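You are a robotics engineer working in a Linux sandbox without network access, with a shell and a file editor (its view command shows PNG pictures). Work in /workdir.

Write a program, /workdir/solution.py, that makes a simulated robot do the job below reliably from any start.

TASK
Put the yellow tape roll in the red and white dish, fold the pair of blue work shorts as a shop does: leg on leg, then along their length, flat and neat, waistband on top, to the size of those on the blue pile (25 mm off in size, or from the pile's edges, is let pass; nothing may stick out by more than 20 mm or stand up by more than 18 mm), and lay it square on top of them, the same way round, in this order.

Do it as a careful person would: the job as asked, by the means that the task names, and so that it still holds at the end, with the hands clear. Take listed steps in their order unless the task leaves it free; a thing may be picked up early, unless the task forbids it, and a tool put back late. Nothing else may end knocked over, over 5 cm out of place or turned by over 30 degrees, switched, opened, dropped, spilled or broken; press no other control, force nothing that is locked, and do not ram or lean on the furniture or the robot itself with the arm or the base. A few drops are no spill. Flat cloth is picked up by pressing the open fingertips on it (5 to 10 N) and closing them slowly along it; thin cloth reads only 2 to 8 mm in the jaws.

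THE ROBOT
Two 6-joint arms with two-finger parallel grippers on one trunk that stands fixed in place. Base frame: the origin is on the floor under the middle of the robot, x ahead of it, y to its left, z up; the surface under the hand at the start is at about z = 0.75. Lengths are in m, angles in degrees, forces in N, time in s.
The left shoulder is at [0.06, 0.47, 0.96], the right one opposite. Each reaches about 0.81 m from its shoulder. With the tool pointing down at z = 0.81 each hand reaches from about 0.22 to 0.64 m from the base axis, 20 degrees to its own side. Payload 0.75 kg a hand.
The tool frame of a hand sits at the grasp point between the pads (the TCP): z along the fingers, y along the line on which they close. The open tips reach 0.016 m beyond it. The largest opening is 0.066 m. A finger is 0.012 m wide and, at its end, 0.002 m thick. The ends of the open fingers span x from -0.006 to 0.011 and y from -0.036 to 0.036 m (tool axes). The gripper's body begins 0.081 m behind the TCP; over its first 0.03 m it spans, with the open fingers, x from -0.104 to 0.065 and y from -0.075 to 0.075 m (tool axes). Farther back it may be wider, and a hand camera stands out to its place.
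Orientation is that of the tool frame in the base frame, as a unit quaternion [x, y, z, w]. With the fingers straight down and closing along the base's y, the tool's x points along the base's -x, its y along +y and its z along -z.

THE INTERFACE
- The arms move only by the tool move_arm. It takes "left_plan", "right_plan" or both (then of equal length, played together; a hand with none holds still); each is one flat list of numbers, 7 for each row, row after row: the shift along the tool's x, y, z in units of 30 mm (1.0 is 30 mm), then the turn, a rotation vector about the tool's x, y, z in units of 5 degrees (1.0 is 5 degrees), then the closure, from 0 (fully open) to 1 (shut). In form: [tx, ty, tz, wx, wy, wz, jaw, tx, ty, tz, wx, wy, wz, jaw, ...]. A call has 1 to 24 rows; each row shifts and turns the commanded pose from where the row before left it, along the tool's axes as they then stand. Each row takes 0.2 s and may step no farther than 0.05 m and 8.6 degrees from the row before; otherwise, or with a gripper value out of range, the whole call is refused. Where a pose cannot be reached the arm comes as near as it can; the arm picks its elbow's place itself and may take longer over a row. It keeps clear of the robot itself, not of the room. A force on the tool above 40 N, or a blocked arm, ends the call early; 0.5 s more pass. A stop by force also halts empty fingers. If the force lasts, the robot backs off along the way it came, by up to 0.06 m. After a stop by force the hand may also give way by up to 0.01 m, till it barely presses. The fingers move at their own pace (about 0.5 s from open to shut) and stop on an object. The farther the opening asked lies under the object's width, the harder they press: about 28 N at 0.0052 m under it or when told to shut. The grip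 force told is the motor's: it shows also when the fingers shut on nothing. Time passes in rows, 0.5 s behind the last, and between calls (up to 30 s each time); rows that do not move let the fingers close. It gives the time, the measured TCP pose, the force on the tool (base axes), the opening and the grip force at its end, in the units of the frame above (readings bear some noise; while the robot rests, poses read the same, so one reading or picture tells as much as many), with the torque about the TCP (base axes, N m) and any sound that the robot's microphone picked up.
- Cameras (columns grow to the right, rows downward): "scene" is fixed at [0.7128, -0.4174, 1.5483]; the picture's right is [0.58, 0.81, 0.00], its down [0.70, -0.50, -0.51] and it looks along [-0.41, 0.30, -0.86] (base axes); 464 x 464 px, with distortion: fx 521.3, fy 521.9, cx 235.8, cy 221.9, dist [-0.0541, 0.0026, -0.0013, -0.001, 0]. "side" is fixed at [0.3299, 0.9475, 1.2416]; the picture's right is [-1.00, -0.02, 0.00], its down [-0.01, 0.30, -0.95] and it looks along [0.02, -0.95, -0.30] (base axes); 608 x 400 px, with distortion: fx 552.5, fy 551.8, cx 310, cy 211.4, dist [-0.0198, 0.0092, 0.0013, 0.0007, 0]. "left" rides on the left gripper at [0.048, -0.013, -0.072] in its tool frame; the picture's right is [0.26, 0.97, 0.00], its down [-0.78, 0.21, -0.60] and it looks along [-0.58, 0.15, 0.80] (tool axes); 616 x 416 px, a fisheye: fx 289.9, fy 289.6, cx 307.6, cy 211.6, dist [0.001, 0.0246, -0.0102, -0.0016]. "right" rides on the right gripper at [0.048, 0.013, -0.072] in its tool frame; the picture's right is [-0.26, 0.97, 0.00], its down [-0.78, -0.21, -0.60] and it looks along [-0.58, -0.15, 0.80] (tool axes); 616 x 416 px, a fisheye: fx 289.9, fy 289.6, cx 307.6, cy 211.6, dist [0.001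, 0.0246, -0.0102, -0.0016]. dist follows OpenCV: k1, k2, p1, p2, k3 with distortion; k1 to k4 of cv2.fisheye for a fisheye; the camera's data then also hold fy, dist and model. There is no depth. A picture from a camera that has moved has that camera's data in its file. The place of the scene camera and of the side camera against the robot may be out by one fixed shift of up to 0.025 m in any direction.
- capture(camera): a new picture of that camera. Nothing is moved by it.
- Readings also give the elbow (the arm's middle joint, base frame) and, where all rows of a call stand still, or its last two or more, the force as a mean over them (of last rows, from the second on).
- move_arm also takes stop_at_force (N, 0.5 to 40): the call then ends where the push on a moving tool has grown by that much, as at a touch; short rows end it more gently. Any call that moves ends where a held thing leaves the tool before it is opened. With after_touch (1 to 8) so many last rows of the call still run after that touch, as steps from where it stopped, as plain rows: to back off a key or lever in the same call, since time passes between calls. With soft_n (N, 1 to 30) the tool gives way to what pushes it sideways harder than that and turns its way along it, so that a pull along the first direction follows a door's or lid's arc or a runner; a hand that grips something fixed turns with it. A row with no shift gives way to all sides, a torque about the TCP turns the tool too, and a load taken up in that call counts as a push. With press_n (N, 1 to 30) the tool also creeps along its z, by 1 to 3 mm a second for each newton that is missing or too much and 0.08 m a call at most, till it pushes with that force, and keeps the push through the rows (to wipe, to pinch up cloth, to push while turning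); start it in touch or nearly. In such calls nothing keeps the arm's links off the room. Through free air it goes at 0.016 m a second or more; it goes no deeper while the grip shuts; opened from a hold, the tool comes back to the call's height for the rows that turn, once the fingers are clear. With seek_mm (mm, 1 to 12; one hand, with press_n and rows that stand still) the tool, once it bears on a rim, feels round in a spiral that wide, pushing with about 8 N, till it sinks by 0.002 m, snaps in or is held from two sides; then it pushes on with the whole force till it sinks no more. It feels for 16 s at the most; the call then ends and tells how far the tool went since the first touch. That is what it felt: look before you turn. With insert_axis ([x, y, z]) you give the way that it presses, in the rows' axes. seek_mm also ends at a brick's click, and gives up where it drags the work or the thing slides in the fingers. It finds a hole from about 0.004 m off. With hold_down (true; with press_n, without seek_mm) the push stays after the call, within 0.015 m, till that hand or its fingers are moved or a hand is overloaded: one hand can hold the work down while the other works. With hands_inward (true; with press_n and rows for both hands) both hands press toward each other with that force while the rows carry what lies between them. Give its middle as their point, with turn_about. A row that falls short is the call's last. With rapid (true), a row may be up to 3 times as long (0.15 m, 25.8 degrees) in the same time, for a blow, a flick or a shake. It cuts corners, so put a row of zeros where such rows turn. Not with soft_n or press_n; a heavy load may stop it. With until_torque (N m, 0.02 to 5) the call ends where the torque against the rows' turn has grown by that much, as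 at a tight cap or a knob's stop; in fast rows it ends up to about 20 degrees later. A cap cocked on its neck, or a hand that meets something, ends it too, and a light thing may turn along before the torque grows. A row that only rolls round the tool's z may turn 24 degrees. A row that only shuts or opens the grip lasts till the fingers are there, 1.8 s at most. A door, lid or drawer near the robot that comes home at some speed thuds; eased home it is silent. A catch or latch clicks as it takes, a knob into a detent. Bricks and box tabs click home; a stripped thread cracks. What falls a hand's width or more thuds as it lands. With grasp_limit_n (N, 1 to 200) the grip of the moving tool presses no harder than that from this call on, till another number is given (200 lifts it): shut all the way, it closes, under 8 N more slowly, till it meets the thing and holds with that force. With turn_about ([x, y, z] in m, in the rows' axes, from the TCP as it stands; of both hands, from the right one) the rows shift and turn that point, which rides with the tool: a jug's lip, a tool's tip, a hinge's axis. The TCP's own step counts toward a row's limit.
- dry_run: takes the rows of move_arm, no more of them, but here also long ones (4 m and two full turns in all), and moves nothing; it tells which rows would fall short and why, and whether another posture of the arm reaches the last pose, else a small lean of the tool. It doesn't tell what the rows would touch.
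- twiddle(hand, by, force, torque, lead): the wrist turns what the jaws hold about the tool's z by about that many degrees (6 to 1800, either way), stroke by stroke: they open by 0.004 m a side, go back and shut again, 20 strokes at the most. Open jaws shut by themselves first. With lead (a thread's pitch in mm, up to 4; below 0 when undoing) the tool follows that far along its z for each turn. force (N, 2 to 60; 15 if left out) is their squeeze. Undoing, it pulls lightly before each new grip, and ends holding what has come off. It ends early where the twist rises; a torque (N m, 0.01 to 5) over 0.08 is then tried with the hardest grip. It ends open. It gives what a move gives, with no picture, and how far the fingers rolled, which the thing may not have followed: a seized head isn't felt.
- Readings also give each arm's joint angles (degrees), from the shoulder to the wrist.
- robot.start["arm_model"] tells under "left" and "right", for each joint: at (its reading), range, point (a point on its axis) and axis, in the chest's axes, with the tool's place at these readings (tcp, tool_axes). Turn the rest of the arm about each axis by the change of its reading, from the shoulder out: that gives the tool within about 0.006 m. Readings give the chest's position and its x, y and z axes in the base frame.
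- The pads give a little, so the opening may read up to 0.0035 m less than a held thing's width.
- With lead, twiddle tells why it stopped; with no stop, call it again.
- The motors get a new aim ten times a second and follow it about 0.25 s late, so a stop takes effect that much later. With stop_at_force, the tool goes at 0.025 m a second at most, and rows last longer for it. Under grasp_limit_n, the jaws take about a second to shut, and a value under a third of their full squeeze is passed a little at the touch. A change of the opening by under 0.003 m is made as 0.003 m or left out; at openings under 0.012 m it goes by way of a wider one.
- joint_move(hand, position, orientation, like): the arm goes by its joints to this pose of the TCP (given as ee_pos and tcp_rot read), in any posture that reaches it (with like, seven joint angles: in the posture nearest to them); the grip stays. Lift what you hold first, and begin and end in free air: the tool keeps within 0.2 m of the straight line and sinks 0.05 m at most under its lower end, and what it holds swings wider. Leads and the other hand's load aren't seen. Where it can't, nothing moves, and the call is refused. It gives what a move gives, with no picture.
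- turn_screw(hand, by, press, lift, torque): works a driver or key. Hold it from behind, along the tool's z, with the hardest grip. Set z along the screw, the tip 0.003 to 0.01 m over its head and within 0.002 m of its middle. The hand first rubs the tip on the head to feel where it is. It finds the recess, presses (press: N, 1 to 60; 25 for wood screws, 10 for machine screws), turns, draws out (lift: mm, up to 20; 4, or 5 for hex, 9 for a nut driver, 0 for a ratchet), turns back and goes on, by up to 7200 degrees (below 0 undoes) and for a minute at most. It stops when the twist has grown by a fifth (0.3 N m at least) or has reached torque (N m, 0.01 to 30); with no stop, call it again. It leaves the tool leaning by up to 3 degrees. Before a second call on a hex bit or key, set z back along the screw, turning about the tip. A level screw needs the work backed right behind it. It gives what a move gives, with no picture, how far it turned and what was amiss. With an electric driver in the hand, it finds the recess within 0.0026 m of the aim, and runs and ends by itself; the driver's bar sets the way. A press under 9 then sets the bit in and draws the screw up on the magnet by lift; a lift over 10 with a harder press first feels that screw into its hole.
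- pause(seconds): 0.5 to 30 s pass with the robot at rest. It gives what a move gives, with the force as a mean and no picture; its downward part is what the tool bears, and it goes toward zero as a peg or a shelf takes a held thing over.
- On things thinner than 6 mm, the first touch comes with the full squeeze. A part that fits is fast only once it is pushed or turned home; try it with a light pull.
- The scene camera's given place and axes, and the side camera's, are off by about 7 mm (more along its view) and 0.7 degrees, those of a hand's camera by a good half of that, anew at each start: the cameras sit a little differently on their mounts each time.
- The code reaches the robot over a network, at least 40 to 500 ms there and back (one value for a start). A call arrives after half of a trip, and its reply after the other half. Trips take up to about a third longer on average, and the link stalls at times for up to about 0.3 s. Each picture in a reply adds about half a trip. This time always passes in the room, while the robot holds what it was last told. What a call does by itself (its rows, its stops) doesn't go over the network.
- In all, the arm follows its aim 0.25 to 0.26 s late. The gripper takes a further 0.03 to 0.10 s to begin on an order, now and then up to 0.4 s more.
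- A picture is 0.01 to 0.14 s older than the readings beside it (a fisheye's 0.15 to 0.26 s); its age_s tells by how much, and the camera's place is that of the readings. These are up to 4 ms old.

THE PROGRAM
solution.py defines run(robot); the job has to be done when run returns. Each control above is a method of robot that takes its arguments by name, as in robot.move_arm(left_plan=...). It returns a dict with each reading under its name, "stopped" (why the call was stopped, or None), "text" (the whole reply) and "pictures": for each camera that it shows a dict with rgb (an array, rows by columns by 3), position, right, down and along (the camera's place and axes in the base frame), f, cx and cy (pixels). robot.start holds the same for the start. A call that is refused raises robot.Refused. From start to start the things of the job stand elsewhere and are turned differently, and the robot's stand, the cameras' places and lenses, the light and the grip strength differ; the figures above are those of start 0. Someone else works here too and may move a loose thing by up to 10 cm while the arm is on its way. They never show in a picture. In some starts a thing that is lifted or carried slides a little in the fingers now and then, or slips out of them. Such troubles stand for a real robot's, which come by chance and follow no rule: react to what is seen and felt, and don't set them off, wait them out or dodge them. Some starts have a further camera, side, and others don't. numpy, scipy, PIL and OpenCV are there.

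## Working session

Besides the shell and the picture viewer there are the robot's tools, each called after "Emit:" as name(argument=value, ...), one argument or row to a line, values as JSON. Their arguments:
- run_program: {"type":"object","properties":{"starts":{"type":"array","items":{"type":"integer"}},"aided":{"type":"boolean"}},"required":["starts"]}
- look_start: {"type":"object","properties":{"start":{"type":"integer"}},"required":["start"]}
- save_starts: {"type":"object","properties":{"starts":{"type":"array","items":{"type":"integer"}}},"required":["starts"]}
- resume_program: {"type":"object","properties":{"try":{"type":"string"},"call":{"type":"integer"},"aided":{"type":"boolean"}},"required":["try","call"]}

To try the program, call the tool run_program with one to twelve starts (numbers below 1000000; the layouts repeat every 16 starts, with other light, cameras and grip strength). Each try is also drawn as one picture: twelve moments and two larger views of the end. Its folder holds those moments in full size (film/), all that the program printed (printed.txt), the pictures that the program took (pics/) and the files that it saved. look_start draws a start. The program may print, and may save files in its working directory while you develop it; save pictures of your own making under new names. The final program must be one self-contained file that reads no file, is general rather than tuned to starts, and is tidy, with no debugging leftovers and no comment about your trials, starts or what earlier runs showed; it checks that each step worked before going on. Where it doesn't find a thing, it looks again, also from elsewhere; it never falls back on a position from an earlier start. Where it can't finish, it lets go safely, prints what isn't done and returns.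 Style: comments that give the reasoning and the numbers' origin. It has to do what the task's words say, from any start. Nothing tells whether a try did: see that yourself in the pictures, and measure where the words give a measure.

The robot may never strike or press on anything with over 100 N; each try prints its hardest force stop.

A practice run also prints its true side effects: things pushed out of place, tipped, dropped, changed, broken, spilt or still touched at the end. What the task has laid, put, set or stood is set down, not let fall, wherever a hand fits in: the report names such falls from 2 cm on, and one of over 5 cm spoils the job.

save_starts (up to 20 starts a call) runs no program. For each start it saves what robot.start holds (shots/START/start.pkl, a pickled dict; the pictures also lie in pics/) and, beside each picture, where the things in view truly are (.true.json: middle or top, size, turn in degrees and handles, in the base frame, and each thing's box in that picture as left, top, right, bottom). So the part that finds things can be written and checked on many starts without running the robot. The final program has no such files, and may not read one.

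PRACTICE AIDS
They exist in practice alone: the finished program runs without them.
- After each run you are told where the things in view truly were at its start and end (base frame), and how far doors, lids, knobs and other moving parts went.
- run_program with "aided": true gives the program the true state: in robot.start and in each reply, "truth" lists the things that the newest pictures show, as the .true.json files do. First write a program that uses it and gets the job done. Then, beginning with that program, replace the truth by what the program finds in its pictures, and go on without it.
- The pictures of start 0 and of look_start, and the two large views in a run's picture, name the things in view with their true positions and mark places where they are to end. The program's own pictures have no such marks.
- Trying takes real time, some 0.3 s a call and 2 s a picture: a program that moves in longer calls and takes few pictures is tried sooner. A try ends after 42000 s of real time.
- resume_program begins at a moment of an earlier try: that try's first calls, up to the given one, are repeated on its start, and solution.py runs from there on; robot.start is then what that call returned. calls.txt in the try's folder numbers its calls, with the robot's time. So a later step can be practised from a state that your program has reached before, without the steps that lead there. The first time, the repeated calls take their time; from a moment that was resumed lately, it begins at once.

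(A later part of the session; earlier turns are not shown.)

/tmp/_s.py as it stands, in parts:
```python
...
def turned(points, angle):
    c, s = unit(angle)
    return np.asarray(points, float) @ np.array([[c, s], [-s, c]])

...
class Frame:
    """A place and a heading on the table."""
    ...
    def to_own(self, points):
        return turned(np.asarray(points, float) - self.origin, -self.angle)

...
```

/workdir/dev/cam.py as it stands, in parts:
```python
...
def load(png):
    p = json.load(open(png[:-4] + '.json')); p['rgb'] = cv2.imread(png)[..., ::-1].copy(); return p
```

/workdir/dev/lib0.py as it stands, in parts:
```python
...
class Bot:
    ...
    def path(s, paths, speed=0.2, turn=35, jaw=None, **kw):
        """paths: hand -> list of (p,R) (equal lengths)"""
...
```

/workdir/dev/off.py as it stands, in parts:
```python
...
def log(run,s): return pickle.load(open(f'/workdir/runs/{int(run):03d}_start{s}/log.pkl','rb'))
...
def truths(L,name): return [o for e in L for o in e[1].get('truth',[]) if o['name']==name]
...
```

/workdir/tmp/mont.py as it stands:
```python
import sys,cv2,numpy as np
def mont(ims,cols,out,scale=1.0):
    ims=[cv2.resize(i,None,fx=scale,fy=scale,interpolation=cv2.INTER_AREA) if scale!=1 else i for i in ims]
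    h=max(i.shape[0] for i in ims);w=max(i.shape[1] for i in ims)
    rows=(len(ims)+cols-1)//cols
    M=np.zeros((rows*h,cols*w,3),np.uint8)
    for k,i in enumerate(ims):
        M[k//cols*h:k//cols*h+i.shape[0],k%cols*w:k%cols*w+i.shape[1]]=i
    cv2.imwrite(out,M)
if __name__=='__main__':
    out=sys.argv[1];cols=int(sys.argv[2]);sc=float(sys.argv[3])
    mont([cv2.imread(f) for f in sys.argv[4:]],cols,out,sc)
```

```bash
cd /workdir && cat src/d_tape.py; cat tmp/fin.py; cat tmp/tow3.py; cat dev/mock.py | head -70
```

```text
# ---------------------------------------------------------------- looking round

PILE_VIEW = (np.array([0.38, 0.56, 1.13]), tool(-90))


def survey(arms, left, right):
    """Find the spread shorts from both sides, and by them each camera's error."""
    guess = Frame((0.26, 0), 0)   # anywhere in front of the robot, the hem nearer than the waistband
    for closer in (1.0, 0.7, 0.5):
        arms.move({'left': [(left * [1, closer, 1], tool(-90))], 'right': [(right * [1, closer, 1], tool(90))]},
                  openings=dict.fromkeys(HANDS, OPEN))
        views = [arms.look(hand) for hand in HANDS]
        shorts, seen = fit_shape(views, SHORTS, search_shape(views, SHORTS, guess, 0.15, 24), first=0.05)
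        if seen > 1.1:   # half of the outline
            break
    else:
        raise Failed('the shorts are not to be seen lying spread out')
    scene = arms.look('scene')
    if fit_shape([scene], SHORTS, shorts, slack=(0.001, 0.1))[1] > 0.6:
        views.append(scene)
    for view in views:
        arms.learn(view)
    return shorts


def find_pile(arms):
    """The pile stands beside the shorts, where only the left hand gets."""
    for aside in ((0, 0, 0), (0.08, 0, 0), (0, -0.12, 0)):
        arms.move({'left': [(PILE_VIEW[0] + aside, PILE_VIEW[1])]}, openings={'left': OPEN})
        views = [arms.look('left')]
        pile, seen = fit_shape(views, PILE, search_shape(views, PILE, Frame((0.28, 0.66), 0), 0.15, 24))
        if seen > 0.45:
            return pile
    raise Failed('the pile is not to be seen')


# ---------------------------------------------------------------- the tape roll

TAPE_GRIP = TABLE + 0.006
TAPE_OPENING = 0.042   # puts one finger in the middle of the hole


def over(place, height):
    """The right hand's pose with its fingertips at that height, astride the far wall of a roll there.

    The roll is only 4 mm narrower than the open jaws, so it is taken by its wall. The jaws close
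    along x, which keeps them off the shorts beside it.
    """
    point = xyz(np.add(place, (np.mean(TAPE_RADII), 0)), height)
    return tips_at(point, reaching('right', point + TIP * UP, tool(90))[1])


def locate(arms, finder, name, near, reach):
    """Look for a thing from here, then with the fixed camera, then from higher up and from aside."""
    place = finder(arms.look('right'), near, reach)
    if place is None:
        place = finder(arms.look('scene'), near, reach)
    for aside in ((0, -0.04), (-0.06, -0.1), (0.08, 0.04)):
        if place is None:
            spot = np.maximum(np.add(near, aside), (0.27, -0.52))
            arms.move({'right': [raised(arms.pose('right'), 0.02), over(spot, 0.97)]})
            place = finder(arms.look('right'), near, max(reach, 0.25))
    if place is None:
        raise Failed(f'the {name} is not to be seen')
    return place


def holds_tape(arms):
    return 0.008 < arms.width('right') < 0.02   # the wall is 14 mm thick


def pick_tape(arms, tape):
    """Come down on the roll, looking again each time, since it may be moved meanwhile."""
    hover = TABLE + 0.05
    for height in (hover + 0.05, hover, hover, hover, hover):
        arms.move({'right': [over(tape, height)]}, openings={'right': TAPE_OPENING})
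        tape = locate(arms, find_tape, 'tape roll', tape, 0.13)
        if np.linalg.norm(over(tape, hover)[0] - arms.place('right')) < 0.016:
            break
    arms.move({'right': [over(tape, TABLE + 0.032)]})
    arms.settle({'right': over(tape, TABLE + 0.032)}, 0.003)
    grasp = over(tape, TAPE_GRIP)
    arms.move({'right': [grasp]}, touching=True, stop_at_force=15)
    if arms.place('right')[2] > grasp[0][2] + 0.009:   # a finger has come down on the roll
        return False
    arms.shut(['right'])
    return holds_tape(arms)


def set_tape_down(arms, dish):
    """Carry the roll just over the dish's rim and set it on the dish's floor."""
    under_tips = arms.place('right')[2] - TIP - TABLE
    height = DISH_RIM + 0.013 + under_tips
    arms.move({'right': [raised(arms.pose('right'), DISH_RIM + 0.013 - TABLE)]}, speed=0.12)
    for _ in range(4):
        if not holds_tape(arms):
            return
        arms.move({'right': [over(dish, height)]}, speed=0.15)
        dish = locate(arms, find_dish, 'dish', dish, 0.13)
        if np.linalg.norm(over(dish, height)[0] - arms.place('right')) < 0.025:
            break
    floor = DISH_FLOOR + under_tips
    arms.move({'right': [over(dish, height), over(dish, floor + 0.013)]}, speed=0.12)
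    arms.move({'right': [over(dish, floor - 0.002)]}, touching=True, stop_at_force=10)
    arms.grip({'right': 0.026})   # any wider, and the outer finger would push the dish


def put_tape_in_dish(arms):
    middle = np.array([0.42, -0.38])   # of the free part of the table to the right of the shorts
    arms.move({'right': [over(middle - (0.02, 0.04), 1.0)]})
    tape = locate(arms, find_tape, 'tape roll', middle, 0.3)
    dish = locate(arms, find_dish, 'dish', middle, 0.3)
    for _ in range(5):
        if pick_tape(arms, tape):
            set_tape_down(arms, dish)
        arms.move({'right': [raised(arms.pose('right'), 0.06), over(dish + (0.04, -0.03), 0.96)]},
                  openings={'right': max(arms.opening['right'], 0.026)})
        dish = locate(arms, find_dish, 'dish', dish, 0.15)
        tape = locate(arms, find_tape, 'tape roll', dish, 0.35)
        if np.linalg.norm(tape - dish) < DISH_RADIUS - TAPE_RADII[1]:
            return
    raise Failed('the tape roll did not get into the dish')

# usage: fin.py run : final state in the pile's frame (mm), heights along the way
import sys,re; sys.path.insert(0,'dev')
from off import *
run=int(sys.argv[1]); mm=lambda a:np.round(np.array(a)*1000).astype(int).tolist()
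for s in starts(run):
    try: L=log(run,s)
    except Exception: print(s,'no log'); continue
    txt=open(f'runs/{run:03d}_start{s}/dbg.txt').read()
    S=[(e[0].split()[2].split(':')[0],o) for e in L if e[0].startswith('cap') for o in e[1].get('truth',[]) if o['name'].startswith('pair')]
    P=[o for o in truths(L,'folded pair of blue work shorts') if o['centre'][2]>0.77]
    fr=lambda o:Frame(np.array(o['centre'][:2])+turned([-0.139,0.1585],o['yaw']+90),o['yaw']+90)
    p0,p=fr(P[0]),fr(P[-1]); o=S[-1][1]
    m=re.findall(r"fit PILE guess .*? -> \[ *([\d.]+) +([\d.]+) *\] (-?[\d.]+) seen [\d.]+ left",txt)
    f=Frame(list(map(float,m[-1][:2])),float(m[-1][2]))
    var=re.search('variant(.*)',txt); 
    print('==',s,var.group(1) if var else '','pile moved',mm(np.array(P[-1]['centre'][:2])-P[0]['centre'][:2]),P[-1]['yaw']-P[0]['yaw'],'fit err',mm(p0.to_own(f.to_base((0.139,-0.158)))-(0.139,-0.158)),'%.1f'%(f.angle-p0.angle), 'FAILED '+txt.strip().split('\n')[-1] if 'Traceback' in txt else '')
    own=lambda q:mm(np.r_[p.to_own(q[:2]),q[2]-0.782])
    print('   ext',[own(q) for q in o['corners']],'hemL,R',*[own(q) for q in o['own_corners'][:2]],'waistR,L',*[own(q) for q in o['own_corners'][2:]],'neck',own(o['neck']))
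    seq=[]
    for t,o in S:
        if t in('released','find_strip'): x='%s %d/%d'%(t[:6],*mm([o['own_corners'][3][2]-0.75,o['top_z']-0.75]))
        elif t in('placed','end') or t.startswith('pat'): x='%s %d/%d'%(t,*mm([o['own_corners'][3][2]-0.782,o['top_z']-0.782]))
        else: continue
        if x not in seq: seq.append(x)
    print('   ',', '.join(seq))
import sys,re; sys.path.insert(0,'dev')
from off import *
run=int(sys.argv[1]); mm=lambda a:np.round(np.array(a)*1000).astype(int).tolist()
NOM=np.array([(0.004,-0.004),(0.004,-0.285),(0.276,-0.006),(0.278,-0.197),(0.198,-0.317)])
def rigid(A,B):
    a=A-A.mean(0);b=B-B.mean(0); ang=np.degrees(np.arctan2((a[:,0]*b[:,1]-a[:,1]*b[:,0]).sum(),(a*b).sum())); return ang,B.mean(0)-A.mean(0),turned(b,-ang)-a
fr=lambda o:Frame(np.array(o['centre'][:2])+turned([-0.139,0.1585],o['yaw']+90),o['yaw']+90)
def marks(o,p):
    E=p.to_own(np.array(o['corners'])[:,:2]); C=p.to_own(np.array(o['own_corners']+[o['neck']])[:,:2])
    near=lambda q:E[np.linalg.norm(E-q,axis=1).argmin()]
    return np.array([near(NOM[0]),near(NOM[1]),C[4],C[2],C[1]])
if __name__=='__main__':
  for s in starts(run):
    L=log(run,s); P=[o for o in truths(L,'folded pair of blue work shorts') if o['centre'][2]>0.77]; p=fr(P[0])
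    moved=[]
    for e in L:
        for o in e[1].get('truth',[]):
            if o['name'].startswith('folded') and o['centre'][2]>0.77 and 'right' in e[0]: moved.append(int(round(1000*np.linalg.norm(np.array(o['centre'])-P[0]['centre']))))
    S={e[0].split()[2]:o for e in L if e[0].startswith('cap') for o in e[1].get('truth',[]) if o['name'].startswith('pair')}
    if 'placed' not in S: print(s,'-'); continue
    a,c,res=rigid(NOM,marks(S['end'],p)); a0,c0,_=rigid(NOM,marks(S['placed'],p))
    rel=[e for e in L if e[0].startswith('move draw_onto_pile') and e[1]['left_gripper_width']>0.02][0][1]['left_ee_pos']
    print(s,'pile %.3f %.3f %2.0f'%(*P[0]['centre'][:2],p.angle),'angle %.1f (%.1f)'%(a,a0),'centre',mm(c),mm(c0),'tcp',mm(p.to_own(rel[:2])),'res',str(mm(res)).replace(', ',','),'moved',moved[-11:-4] if max(moved)>1 else '')
"""kinematic stand-in: catches exceptions, refused rows, unreachable poses and body clashes before a slow try"""
import sys, pickle, json, os, importlib.util, numpy as np
from scipy.spatial.transform import Rotation as Rot
SH = {'left': np.array([0.06, 0.47, 0.96]), 'right': np.array([0.06, -0.47, 0.96])}
def joints(h, p, R):
    w = p - 0.2 * R[:, 2] - SH[h]; d = np.linalg.norm(w); az = np.arctan2(w[1], w[0]); r = np.hypot(w[0], w[1])
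    if d > 0.605: return d, None
    a = np.arccos(np.clip((0.306**2 + d * d - 0.09) / (2 * 0.306 * d), -1, 1)); el = np.arctan2(w[2], r) + a
    e = 0.306 * np.array([np.cos(el) * np.cos(az), np.cos(el) * np.sin(az), np.sin(el)])
    f = (w - e) / 0.3; side = np.array([-np.sin(az), np.cos(az), 0]); z = R[:, 2]
    pitch = np.degrees(np.arccos(np.clip(f @ z, -1, 1))); ax = np.cross(f, z); ax /= np.linalg.norm(ax) + 1e-9
    r4 = np.degrees(np.arctan2(np.cross(side, ax) @ f, side @ ax)); r6 = np.degrees(np.arctan2(np.cross(ax, R[:, 1]) @ z, ax @ R[:, 1]))
    return d, (np.degrees(az), 90 - np.degrees(el), r4, pitch, r6)
BODY = np.array([[x, y, z] for x, ys, z in ((-0.104, 0.02, -0.081), (-0.02, 0.075, -0.081), (0.03, 0.075, -0.081), (0.065, 0.04, -0.081), (0.065, 0.04, -0.11), (0.03, 0.075, -0.11), (-0.03, 0.075, -0.11), (0.03, 0.04, -0.2), (-0.03, 0.04, -0.2)) for y in (-ys, ys)])
PILES = [(0.358,0.531,-88),(0.389,0.516,-90),(0.372,0.513,-86),(0.395,0.512,-87),(0.386,0.521,-89),(0.364,0.53,-84),(0.373,0.54,-89),(0.353,0.547,-89),(0.421,0.521,-91),(0.49,0.539,-89),(0.463,0.52,-90),(0.454,0.536,-94)]
W = {}; SKIP = ('send', 'path', 'go', 'go2', 'fix', 'still', 'press', 'pinch', 'move', 'settle', 'grip', 'shut', 'move_arm')
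class Refused(Exception): pass
class Mock:
    Refused = Refused
    def __init__(s, k):
        s.start = pickle.load(open(f'/workdir/shots/{k}/start.pkl', 'rb')); s.r = {a: b for a, b in s.start.items() if a not in ('pictures', 'arm_model')}
        T = {}
        for f in sorted(os.listdir(f'/workdir/shots/{k}/pics')):
            if f.endswith('true.json'):
                for o in json.load(open(f'/workdir/shots/{k}/pics/' + f))['things']: T[o['name']] = o
        s.T = list(T.values()); s.start['truth'] = s.T; s.n = 0; s.k = k; s.tape = np.array(T['yellow tape roll']['centre'][:2]); s.dish = np.array(T['red and white dish']['centre'][:2])
        s.P = {h: (np.array(s.r[h + '_ee_pos']), Rot.from_quat(s.r[h + '_tcp_rot']).as_matrix()) for h in SH}
    def move_arm(s, left_plan=None, right_plan=None, **kw):
        s.n += 1; plans = {h: np.array(p).reshape(-1, 7) for h, p in (('left', left_plan), ('right', right_plan)) if p is not None}
        ns = {len(p) for p in plans.values()}; assert len(ns) == 1 and 1 <= max(ns) <= 24, ns
        warn = {}
        for i in range(max(ns)):
            for h, rows in plans.items():
                row = rows[i]; p, R = s.P[h]; k = 3 if kw.get('rapid') else 1
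                assert np.linalg.norm(row[:3]) * 0.03 <= 0.05 * k and 0 <= row[6] <= 1, row
                assert np.linalg.norm(row[3:6]) * 5 <= (24 if np.abs(row[:5]).max() < 1e-9 else 8.6 * k), row
                p = p + R @ row[:3] * 0.03; R = R @ Rot.from_rotvec(np.radians(row[3:6] * 5)).as_matrix(); s.P[h] = (p, R)
                d, q = joints(h, p, R)
                if d > 0.597: warn[h + ' reach'] = max(warn.get(h + ' reach', 0), round(d, 3))
                if q and q[3] > 124: warn[h + ' pitch'] = round(q[3])
                if q and q[3] < 8: warn[h + ' singular'] = round(q[3])
                if q and abs(q[4]) > 168: warn[h + ' roll'] = round(q[4])
                B = p + BODY @ R.T
                if ((B[:, 0] < 0.185) & (B[:, 2] < 0.838)).any() or (p[0] < 0.19 and p[2] < 0.85): warn[h + ' platform'] = np.round(p, 3)
                if (B[:, 2] < 0.765).any(): warn[h + ' table'] = np.round(p, 3)
                st_ = [f.name for f in __import__('traceback').extract_stack()]
                s.r[h + '_gripper_width'] = max(0.066 * (1 - row[6]), 0.013 if 'put_tape_in_dish' in st_ else 0.006); s.r[h + '_grip_force'] = 28 if row[6] > 0.95 else 0; s.r['stopped'] = None
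                if 'set_tape_down' in st_ and row[6] < 0.9: s.tape = s.dish
            Bs = [s.P[h][0] + BODY @ s.P[h][1].T for h in SH]
            dd = np.linalg.norm(Bs[0][:, None] - Bs[1][None], axis=2).min()
            if dd < 0.05: warn['hands'] = round(dd, 3)
            s.r['t'] += 0.2
        s.r['t'] += 0.7
        st = [f for f in __import__('traceback').extract_stack() if 'solution' in f.filename and f.name not in SKIP]
        for k, v in warn.items(): W.setdefault(('%s:%d' % (st[-1].name, st[-1].lineno), k), {})[s.k] = v
        for h in SH: s.r[h + '_ee_pos'] = np.round(s.P[h][0], 4).tolist(); s.r[h + '_tcp_rot'] = Rot.from_matrix(s.P[h][1]).as_quat().tolist()
        return dict(s.r, pictures={})
    def pause(s, seconds): s.r['t'] += seconds; return dict(s.r)
    def capture(s, camera):
        s.n += 1
        if camera not in s.start['pictures']: raise Refused()
        if os.environ.get('HOOK'): exec(open(os.environ['HOOK']).read(), {'s': s, 'np': np})
        return dict(truth=s.T, pictures={camera: s.start['pictures'][camera]}, stopped=None)
if __name__ == '__main__':
    os.makedirs('/tmp/mock', exist_ok=True); os.chdir('/tmp/mock')
    sp = importlib.util.spec_from_file_location('solution', '/workdir/solution.py'); m = importlib.util.module_from_spec(sp); sp.loader.exec_module(m)
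    for k in sys.argv[1:]:
        r = Mock(int(k))
        m.mount_error = lambda *a: None; m.find_tape = lambda *a, **k: r.tape; m.find_dish = lambda *a, **k: r.dish
        def search(views, shape, guess, *a):
```

```bash
cd /workdir && python tmp/fin.py 17; python tmp/tow3.py 17
```

```text
== 20  4 54 0.03 0.024 True pile moved [0, 0] 0.0 fit err [0, 6] 0.2 
   ext [[169, -339, -22], [283, -18, 11], [20, -13, 16], [-5, -294, 9]] hemL,R [138, -324, -24] [169, -339, -22] waistR,L [289, -213, 3] [276, -203, 17] neck [283, -18, 11]
    releas 19/39, find_s 18/39, placed 19/35, pat_waist 16/35, pat_corner 16/27, pat_far 16/27, pat_mid 17/27, pat_seam 17/27, end 17/27
== 21  5 52 0.02 0.0 False pile moved [0, 0] 0.0 fit err [0, 11] -0.7 
   ext [[177, -333, -2], [286, 2, 9], [13, -9, 10], [-13, -288, 5]] hemL,R [113, -319, -24] [177, -333, -2] waistR,L [287, -202, 7] [291, -174, 14] neck [287, -6, 3]
    releas 19/45, find_s 19/42, placed 17/37, pat_waist 14/37, pat_corner 14/29, pat_far 14/29, pat_mid 14/26, pat_seam 14/26, end 14/26
== 22  6 52 0.024 0.014 True pile moved [0, 0] 0.0 fit err [-3, -1] 0.1 
   ext [[268, -17, 11], [12, -10, 17], [-14, -288, -5], [170, -330, 2]] hemL,R [151, -320, -13] [170, -330, 2] waistR,L [275, -203, 4] [255, -213, 22] neck [267, -21, 20]
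    releas 26/39, find_s 20/37, placed 26/42, pat_waist 20/42, pat_corner 21/29, pat_far 21/28, pat_mid 22/29, pat_seam 22/28, end 22/28
== 23  7 54 0.03 0.024 False pile moved [-1, 0] 0.0 fit err [-4, 2] -0.1 
   ext [[279, -22, 15], [15, 4, 17], [-28, -274, -1], [173, -327, -1]] hemL,R [123, -318, -20] [173, -327, -1] waistR,L [265, -220, 7] [260, -201, 19] neck [280, -25, 5]
    releas 21/34, find_s 17/23, placed 18/37, pat_waist 19/37, pat_corner 19/25, pat_far 19/25, pat_mid 19/25, pat_seam 19/25, end 19/25
== 24  8 52 0.02 0.0 True pile moved [-18, 14] 2.0 fit err [9, 1] -0.6 
   ext [[324, -83, -6], [46, -24, 11], [-23, -276, 4], [248, -300, -21]] hemL,R [150, -336, -31] [235, -281, -27] waistR,L [335, -196, -8] [227, -295, 6] neck [308, -122, 18]
    releas 22/54, find_s 21/54, placed 10/37, pat_waist 6/37, pat_corner 6/37, pat_far 6/37, pat_mid 6/37, pat_seam 6/37, end 6/37
== 25  9 52 0.024 0.014 False pile moved [0, 0] 0.0 fit err [1, 1] -0.6 
   ext [[283, -30, 9], [12, -5, 15], [-21, -272, -2], [175, -326, 0]] hemL,R [139, -326, -5] [175, -326, 0] waistR,L [270, -223, 6] [259, -214, 19] neck [283, -30, 9]
    releas 19/53, find_s 16/53, placed 20/34, pat_waist 19/34, pat_corner 19/27, pat_far 19/27, pat_mid 19/27, pat_seam 19/27, end 19/27
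== 26  10 54 0.03 0.024 True pile moved [0, 0] 0.0 fit err [1, 2] 0.3 
   ext [[287, -11, 15], [24, 3, 16], [3, -279, 7], [193, -322, 5]] hemL,R [144, -322, 4] [193, -322, 5] waistR,L [281, -215, 4] [278, -190, 17] neck [288, -17, 7]
    releas 16/32, find_s 15/31, placed 20/37, pat_waist 17/37, pat_corner 17/35, pat_far 17/34, pat_mid 17/34, pat_seam 17/34, end 17/34
== 27  11 52 0.02 0.0 False pile moved [-1, 0] 0.0 fit err [3, 2] 0.1 
   ext [[288, -19, 12], [10, -13, 11], [-7, -265, 6], [203, -314, -4]] hemL,R [178, -317, 0] [203, -314, -4] waistR,L [286, -213, 5] [269, -206, 20] neck [288, -19, 12]
    releas 27/56, find_s 22/55, placed 24/35, pat_waist 21/35, pat_corner 21/27, pat_far 20/26, pat_mid 20/25, pat_seam 20/25, end 20/25
== 28  12 52 0.024 0.014 True pile moved [0, 0] 0.0 fit err [2, -1] -0.3 
   ext [[287, -14, 12], [21, -8, 16], [-13, -294, 10], [171, -338, -8]] hemL,R [138, -326, -29] [171, -338, -8] waistR,L [288, -205, 5] [279, -202, 17] neck [287, -14, 12]
    releas 17/31, find_s 16/33, placed 18/35, pat_waist 17/35, pat_corner 17/28, pat_far 17/27, pat_mid 17/26, pat_seam 17/26, end 17/26
== 29  13 54 0.03 0.024 False pile moved [-15, 11] 3.0 fit err [-1, 1] 0.3 
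   ext [[306, -42, 16], [40, -2, 18], [2, -286, -2], [178, -337, -11]] hemL,R [159, -329, -14] [178, -337, -11] waistR,L [288, -230, -1] [275, -229, 13] neck [306, -42, 16]
    releas 23/35, find_s 18/35, placed 17/35, pat_waist 14/35, pat_corner 14/25, pat_far 14/25, pat_mid 13/25, pat_seam 13/25, end 13/25
== 30  14 52 0.02 0.0 True pile moved [-1, 0] 0.0 fit err [-1, 5] -0.5 
   ext [[219, -304, 2], [283, -6, 14], [21, -2, 14], [12, -292, 3]] hemL,R [166, -330, -11] [219, -304, 2] waistR,L [277, -190, 2] [276, -206, 13] neck [283, -10, 21]
    releas 24/37, find_s 21/22, placed 14/37, pat_waist 12/37, pat_corner 12/27, pat_far 12/27, pat_mid 13/27, pat_seam 13/27, end 13/27
== 31  15 52 0.024 0.014 False pile moved [-4, 4] 1.0 fit err [2, 2] -0.3 
   ext [[191, -327, -2], [303, -35, 8], [25, -8, 11], [-5, -290, -2]] hemL,R [156, -334, -7] [191, -327, -2] waistR,L [302, -210, -5] [274, -228, 15] neck [298, -37, 25]
    releas 25/50, find_s 19/49, placed 21/35, pat_waist 15/34, pat_corner 15/27, pat_far 15/27, pat_mid 15/27, pat_seam 15/27, end 15/27
20 pile 0.386 0.521  1 angle -3.6 (-4.0) centre [-1, -14] [1, -14] tcp [32, -40] res [[6,-4],[-1,-5],[-2,10],[14,6],[-18,-7]] moved 
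21 pile 0.364 0.530  6 angle -2.8 (-3.9) centre [-2, -6] [1, -4] tcp [31, -33] res [[3,-6],[-9,-5],[5,12],[13,7],[-11,-9]] moved 
22 pile 0.373 0.540  1 angle -2.9 (-3.4) centre [-10, -9] [-8, -7] tcp [26, -46] res [[10,-5],[-2,-2],[-6,0],[9,9],[-10,-3]] moved 
23 pile 0.353 0.547  1 angle -6.5 (-6.9) centre [-12, -7] [-11, -7] tcp [25, -44] res [[3,-1],[-8,-1],[-2,3],[3,-2],[4,1]] moved 
24 pile 0.421 0.521 -1 angle -5.0 (-5.1) centre [11, -3] [11, -3] tcp [39, -43] res [[-4,-19],[-42,3],[-4,-83],[30,38],[21,61]] moved [0, 0, 0, 12, 23, 23, 23]
25 pile 0.362 0.539  1 angle -6.1 (-6.4) centre [-8, -9] [-7, -9] tcp [35, -45] res [[-1,-7],[-5,6],[0,-1],[5,-3],[2,4]] moved 
26 pile 0.463 0.520  0 angle -4.0 (-4.1) centre [6, -4] [6, -5] tcp [31, -43] res [[3,1],[1,-1],[-4,2],[0,-5],[0,3]] moved 
27 pile 0.454 0.536 -4 angle -2.8 (-1.4) centre [3, -3] [9, -7] tcp [33, -44] res [[-6,-13],[-10,15],[0,-3],[7,-7],[8,8]] moved 
28 pile 0.376 0.515  0 angle -3.8 (-4.0) centre [-1, -10] [1, -10] tcp [32, -46] res [[8,-3],[-7,-10],[1,11],[13,11],[-15,-9]] moved 
29 pile 0.385 0.527  2 angle -4.9 (-5.1) centre [-3, -5] [-1, -5] tcp [30, -48] res [[2,1],[4,-5],[-1,0],[5,2],[-10,1]] moved [0, 0, 19, 19, 19, 19, 19]
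30 pile 0.490 0.530  6 angle 0.8 (0.7) centre [10, 2] [11, 2] tcp [28, -38] res [[8,2],[-4,-7],[-1,-8],[-12,3],[9,10]] moved 
31 pile 0.442 0.519  5 angle -3.3 (-3.4) centre [7, -8] [7, -8] tcp [34, -40] res [[-1,-2],[-9,-5],[1,-9],[16,10],[-6,5]] moved [0, 1, 4, 6, 6, 6, 6]
```

```bash
cd /workdir && N=440 python tmp/rect.py tmp/a.png 4 17 all "left end" 0.795 0.42 0.53 0.25; python - <<'E'
import json,glob
f=sorted(glob.glob('shots/0/pics/*true.json'))
for g in f:
    for o in json.load(open(g))['things']:
        if 'shorts' in o['name']: print(g,o)
E
```

```text
shots/0/pics/000_left.true.json {'name': 'pair of blue work shorts', 'centre': [0.461, 0.02, 0.753], 'corners': [[0.703, -0.178, 0.757], [0.702, 0.214, 0.761], [0.223, 0.337, 0.756], [0.223, -0.297, 0.756]], 'top_z': 0.768, 'own_corners': [[0.223, 0.337, 0.756], [0.223, -0.297, 0.756], [0.703, -0.178, 0.757], [0.702, 0.214, 0.761]], 'lies_open': 1.0, 'neck': [0.703, 0.02, 0.752], 'box': [6, -53, 599, 297]}
shots/0/pics/000_right.true.json {'name': 'pair of blue work shorts', 'centre': [0.461, 0.02, 0.753], 'corners': [[0.703, -0.178, 0.757], [0.702, 0.214, 0.761], [0.223, 0.337, 0.756], [0.223, -0.297, 0.756]], 'top_z': 0.768, 'own_corners': [[0.223, 0.337, 0.756], [0.223, -0.297, 0.756], [0.703, -0.178, 0.757], [0.702, 0.214, 0.761]], 'lies_open': 1.0, 'neck': [0.703, 0.02, 0.752], 'box': [345, -120, 640, 174]}
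shots/0/pics/000_scene.true.json {'name': 'pair of blue work shorts', 'centre': [0.461, 0.02, 0.753], 'corners': [[0.703, -0.178, 0.757], [0.702, 0.214, 0.761], [0.223, 0.337, 0.756], [0.223, -0.297, 0.756]], 'top_z': 0.768, 'own_corners': [[0.223, 0.337, 0.756], [0.223, -0.297, 0.756], [0.703, -0.178, 0.757], [0.702, 0.214, 0.761]], 'lies_open': 1.0, 'neck': [0.703, 0.02, 0.752], 'box': [134, 72, 481, 408]}
shots/0/pics/000_side.true.json {'name': 'pair of blue work shorts', 'centre': [0.461, 0.02, 0.753], 'corners': [[0.703, -0.178, 0.757], [0.702, 0.214, 0.761], [0.223, 0.337, 0.756], [0.223, -0.297, 0.756]], 'top_z': 0.768, 'own_corners': [[0.223, 0.337, 0.756], [0.223, -0.297, 0.756], [0.703, -0.178, 0.757], [0.702, 0.214, 0.761]], 'lies_open': 1.0, 'neck': [0.703, 0.02, 0.752], 'box': [67, 251, 393, 426]}
```

View /workdir/tmp/a.png

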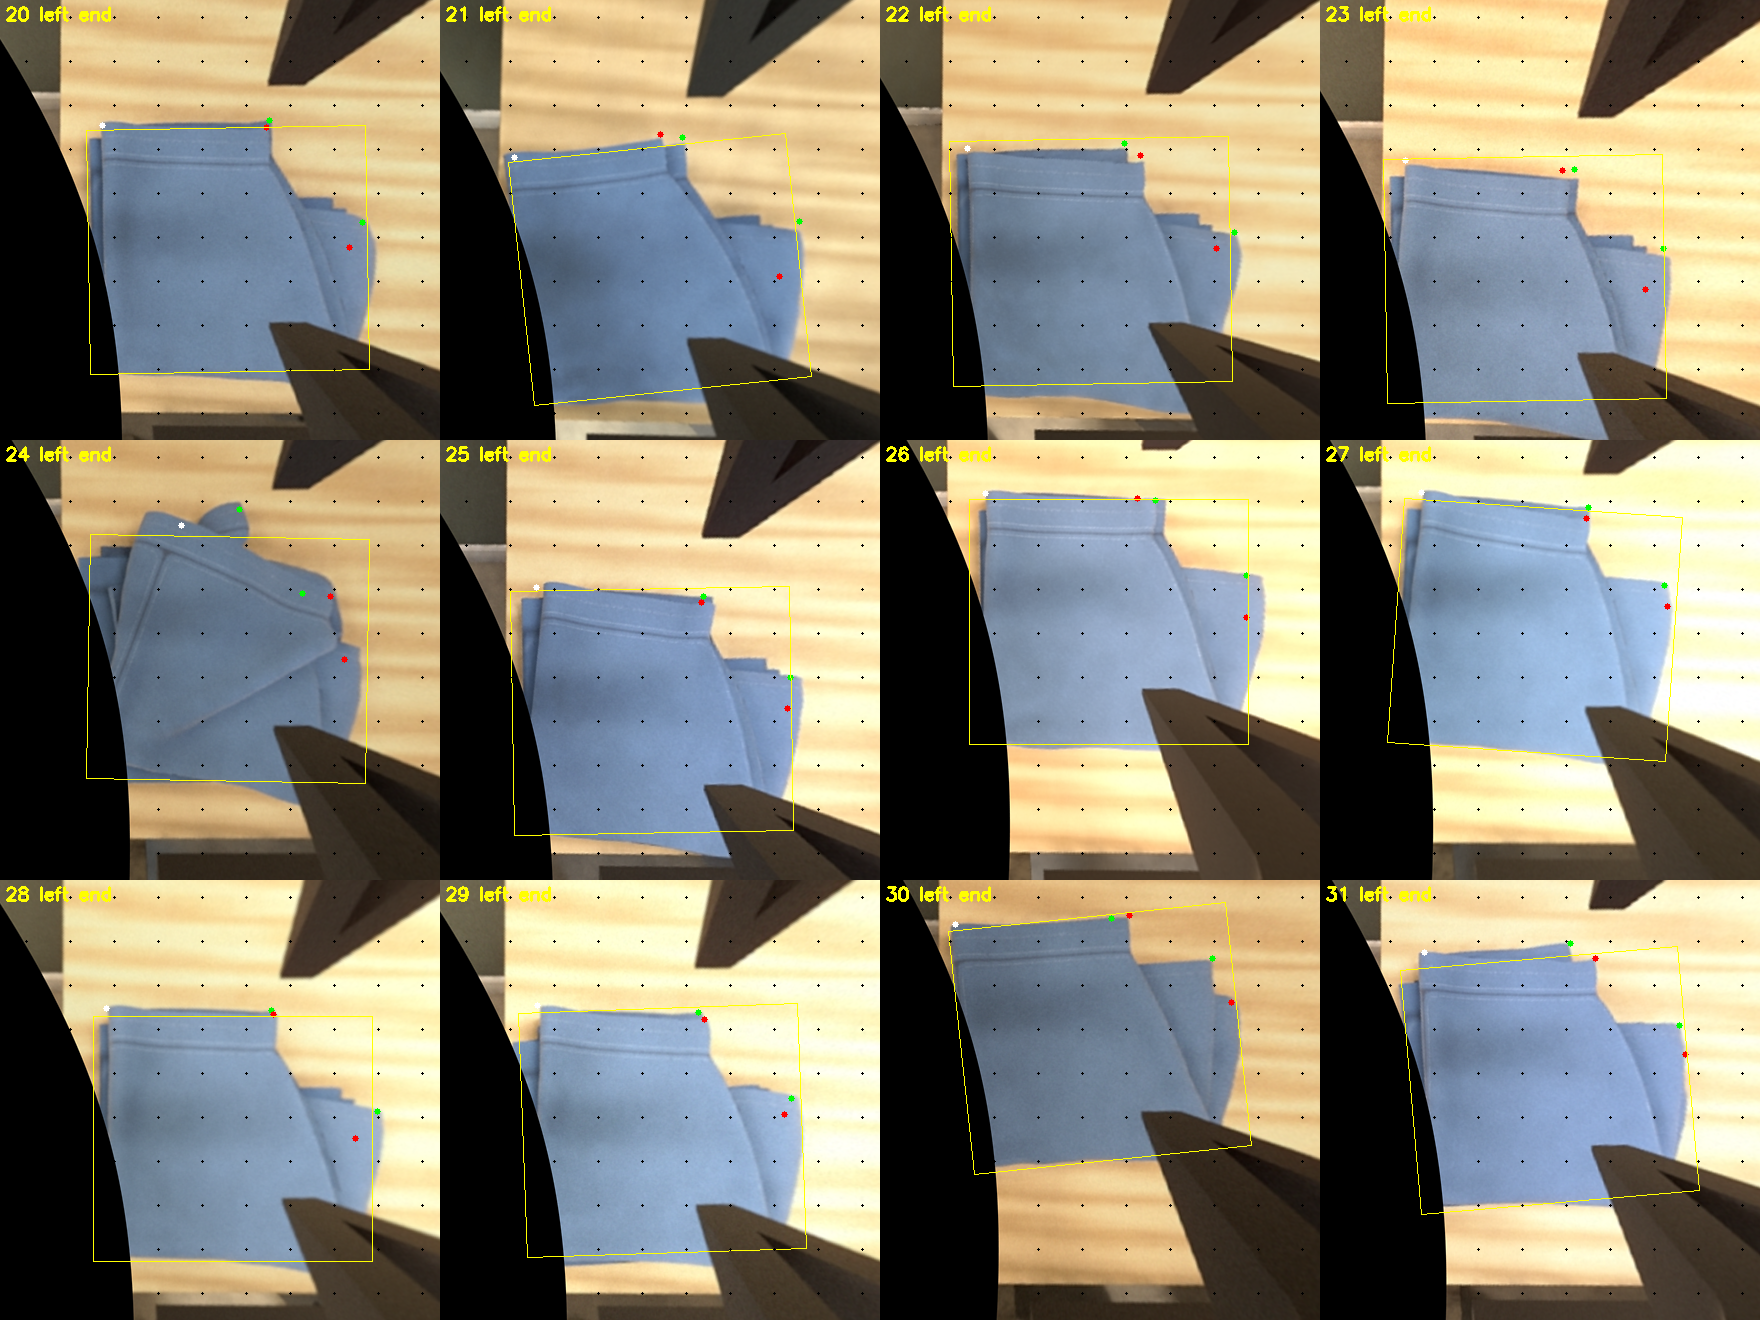

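```bash
cd /workdir && cat tmp/rect.py | head -40; python - <<'E'
import sys; sys.path.insert(0,'dev'); sys.path.insert(0,'tmp')
from off import *
mm=lambda a:np.round(np.array(a)*1000).astype(int).tolist()
fr=lambda o:Frame(np.array(o['centre'][:2])+turned([-0.139,0.1585],o['yaw']+90),o['yaw']+90)
for s in (29,31,28,26):
    L=log(17,s); P=[o for o in truths(L,'folded pair of blue work shorts') if o['centre'][2]>0.77]; p=fr(P[0])
    print('==',s)
    for e in L:
        if e[0].startswith('cap right tow'):
            o=[o for o in e[1]['truth'] if o['name'].startswith('pair')][0]
            q=[o for o in e[1]['truth'] if o['name'].startswith('folded')]
            own=lambda q:mm(np.r_[p.to_own(q[:2]),q[2]-0.75])
            print(' tcp',own(e[1]['state']['left_ee_pos']),'hems',*[own(c) for c in o['own_corners'][:2]],'neck',own(o['neck']),'pile',[(own(x['centre']),x['yaw']) for x in q])
print(o.keys(), o.get('lies_open'), q[0])
E
```

```text
# usage: rect.py out cols run starts regex z cx cy half [last]  top views with truth marks
import sys,re; sys.path.insert(0,'dev'); sys.path.insert(0,'tmp')
from off import *
from mont import mont
out,cols,run,ss,rx,z,cx,cy,half=sys.argv[1:10]; z,cx,cy,half=map(float,(z,cx,cy,half))
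N=int(__import__('os').environ.get('N',600)); ims=[]
for s in (starts(run) if ss=='all' else ss.split(',')):
    L=log(run,s); es=[e for e in L if e[0].startswith('cap') and re.search(rx,e[0])]
    if len(sys.argv)>10: es=[es[i] for i in map(int,sys.argv[10].split(',')) if es]
    for e in es:
        r=e[1]; cam=e[0].split()[1]; st=r['state']
        if cam in HANDS:
            pose=(np.array(st[cam+'_ee_pos']),Rotation.from_quat(st[cam+'_tcp_rot']).as_matrix())
            v=View(cam,r['pictures'][cam],np.r_[r['twist'][0],0,0,0],np.ones(6),pose,st[cam+'_gripper_width'])
            m=re.search(r"mounts (.*)",open(f'runs/{int(run):03d}_start{s}/dbg.txt').read())
            if m and eval(m.group(1))[cam]: v.told+=pose[1]@np.median(eval(m.group(1))[cam],0)/1000
        else: v=View(cam,r['pictures'][cam],r['twist'][0] if cam=='scene' else np.zeros(6),np.ones(6))
        xs=np.linspace(cx+half,cx-half,N); ys=np.linspace(cy+half,cy-half,N)
        px=v.plane_pixels(xs,ys,z).astype(np.float32)
        im=cv2.remap(cv2.cvtColor(np.asarray(r['pictures'][cam]['rgb']),cv2.COLOR_RGB2BGR),px[...,0],px[...,1],cv2.INTER_CUBIC)
        P=lambda p:(int((cy+half-p[1])/(2*half)*N),int((cx+half-p[0])/(2*half)*N))
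        def mark(p,c):
            ce=v.place(v.error)[0]; q=ce+(np.array(p)-ce)*(z-ce[2])/(p[2]-ce[2]); cv2.circle(im,P(q),3,c,-1)
        o=[o for o in r.get('truth',[]) if o['name'].startswith('pair')]
        if o:
            for p,c in zip(o[0]['own_corners']+[o[0]['neck']],((0,0,255),(0,255,0),(0,255,0),(0,0,255),(255,255,255))): mark(p,c)
        try:
            pl=pile_truth(L); cv2.polylines(im,[np.array([P(p) for p in pl.to_base([(0,0),(0,-0.317),(0.278,-0.317),(0.278,0)])])],True,(0,255,255),1)
        except Exception: pass
        for g in np.arange(0,1,0.05):
            for h in np.arange(-0.6,0.9,0.05): cv2.circle(im,P((g,h)),1,(0,0,0),-1)
        cv2.putText(im,f'{s} {e[0][4:]}',(5,20),0,0.6,(0,255,255),2); ims.append(im)
mont(ims,int(cols),out,1.0)
== 29
 tcp [284, -271, 104] hems [97, -469, 1] [102, -494, 2] neck [432, -459, 17] pile [([139, -159, 24], -88.0), ([134, -164, 8], -91.0)]
 tcp [181, -175, 106] hems [168, -454, 1] [188, -472, 4] neck [417, -228, 16] pile [([139, -159, 24], -88.0), ([134, -164, 8], -91.0)]
 tcp [122, -123, 104] hems [179, -404, 1] [203, -414, 4] neck [367, -131, 13] pile [([124, -147, 24], -85.0), ([133, -164, 8], -91.0)]
 tcp [86, -94, 105] hems [178, -366, 1] [199, -372, 1] neck [331, -81, 16] pile [([124, -147, 24], -85.0), ([133, -164, 8], -91.0)]
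 tcp [30, -49, 74] hems [154, -316, 18] [172, -323, 21] neck [285, -22, 50] pile [([124, -147, 24], -85.0), ([133, -164, 8], -91.0)]
== 31
 tcp [308, -239, 101] hems [82, -412, 1] [97, -449, 2] neck [405, -464, 25] pile [([139, -159, 24], -85.0), ([133, -164, 8], -88.0)]
 tcp [195, -157, 104] hems [143, -436, 1] [179, -455, 2] neck [420, -255, 24] pile [([138, -157, 24], -85.0), ([133, -164, 8], -88.0)]
 tcp [134, -112, 107] hems [169, -402, 1] [211, -406, 2] neck [380, -149, 21] pile [([136, -155, 24], -84.0), ([133, -164, 8], -88.0)]
 tcp [93, -84, 107] hems [171, -364, 1] [208, -362, 1] neck [342, -95, 24] pile [([135, -154, 24], -84.0), ([133, -164, 8], -88.0)]
 tcp [35, -42, 73] hems [155, -330, 24] [190, -322, 31] neck [291, -34, 60] pile [([135, -154, 24], -84.0), ([133, -164, 8], -88.0)]
== 28
 tcp [283, -276, 105] hems [74, -462, 1] [93, -500, 5] neck [444, -446, 10] pile [([139, -158, 24], -90.0), ([134, -164, 8], -93.0)]
 tcp [180, -179, 106] hems [146, -464, 1] [187, -482, 5] neck [416, -207, 10] pile [([139, -158, 24], -90.0), ([134, -164, 8], -93.0)]
 tcp [126, -128, 107] hems [164, -420, 1] [205, -424, 7] neck [364, -120, 7] pile [([139, -158, 24], -90.0), ([134, -164, 8], -93.0)]
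 tcp [89, -96, 107] hems [161, -382, 1] [198, -380, 3] neck [329, -75, 17] pile [([139, -158, 24], -90.0), ([134, -164, 8], -93.0)]
 tcp [34, -48, 70] hems [138, -326, 3] [172, -338, 25] neck [286, -14, 45] pile [([139, -158, 24], -90.0), ([134, -164, 8], -93.0)]
== 26
 tcp [307, -241, 100] hems [84, -416, 2] [102, -464, 4] neck [423, -450, 7] pile [([139, -158, 24], -90.0), ([133, -165, 8], -92.0)]
 tcp [193, -157, 104] hems [132, -430, 2] [176, -462, 5] neck [418, -244, 6] pile [([139, -158, 24], -90.0), ([133, -165, 8], -92.0)]
 tcp [133, -115, 106] hems [161, -399, 1] [214, -412, 2] neck [372, -138, 5] pile [([139, -158, 24], -90.0), ([133, -165, 8], -92.0)]
 tcp [91, -86, 107] hems [165, -358, 1] [211, -366, 2] neck [331, -79, 6] pile [([139, -158, 24], -90.0), ([133, -165, 8], -92.0)]
 tcp [33, -44, 74] hems [144, -322, 37] [193, -322, 38] neck [288, -18, 40] pile [([139, -158, 24], -90.0), ([133, -165, 8], -92.0)]
dict_keys(['name', 'centre', 'corners', 'top_z', 'own_corners', 'lies_open', 'neck']) 0.31 {'name': 'folded pair of blue work shorts', 'centre': [0.463, 0.52, 0.774], 'size': [0.317, 0.278, 0.016], 'yaw': -90.0, 'tilt': 0, 'foot_top_z': [0.766, 0.782]}
```

```bash
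cd /workdir && N=400 python tmp/rect.py tmp/a.png 4 17 all "scene find_strip" 0.755 0.33 0.02 0.30
```

```text
(no output)
```

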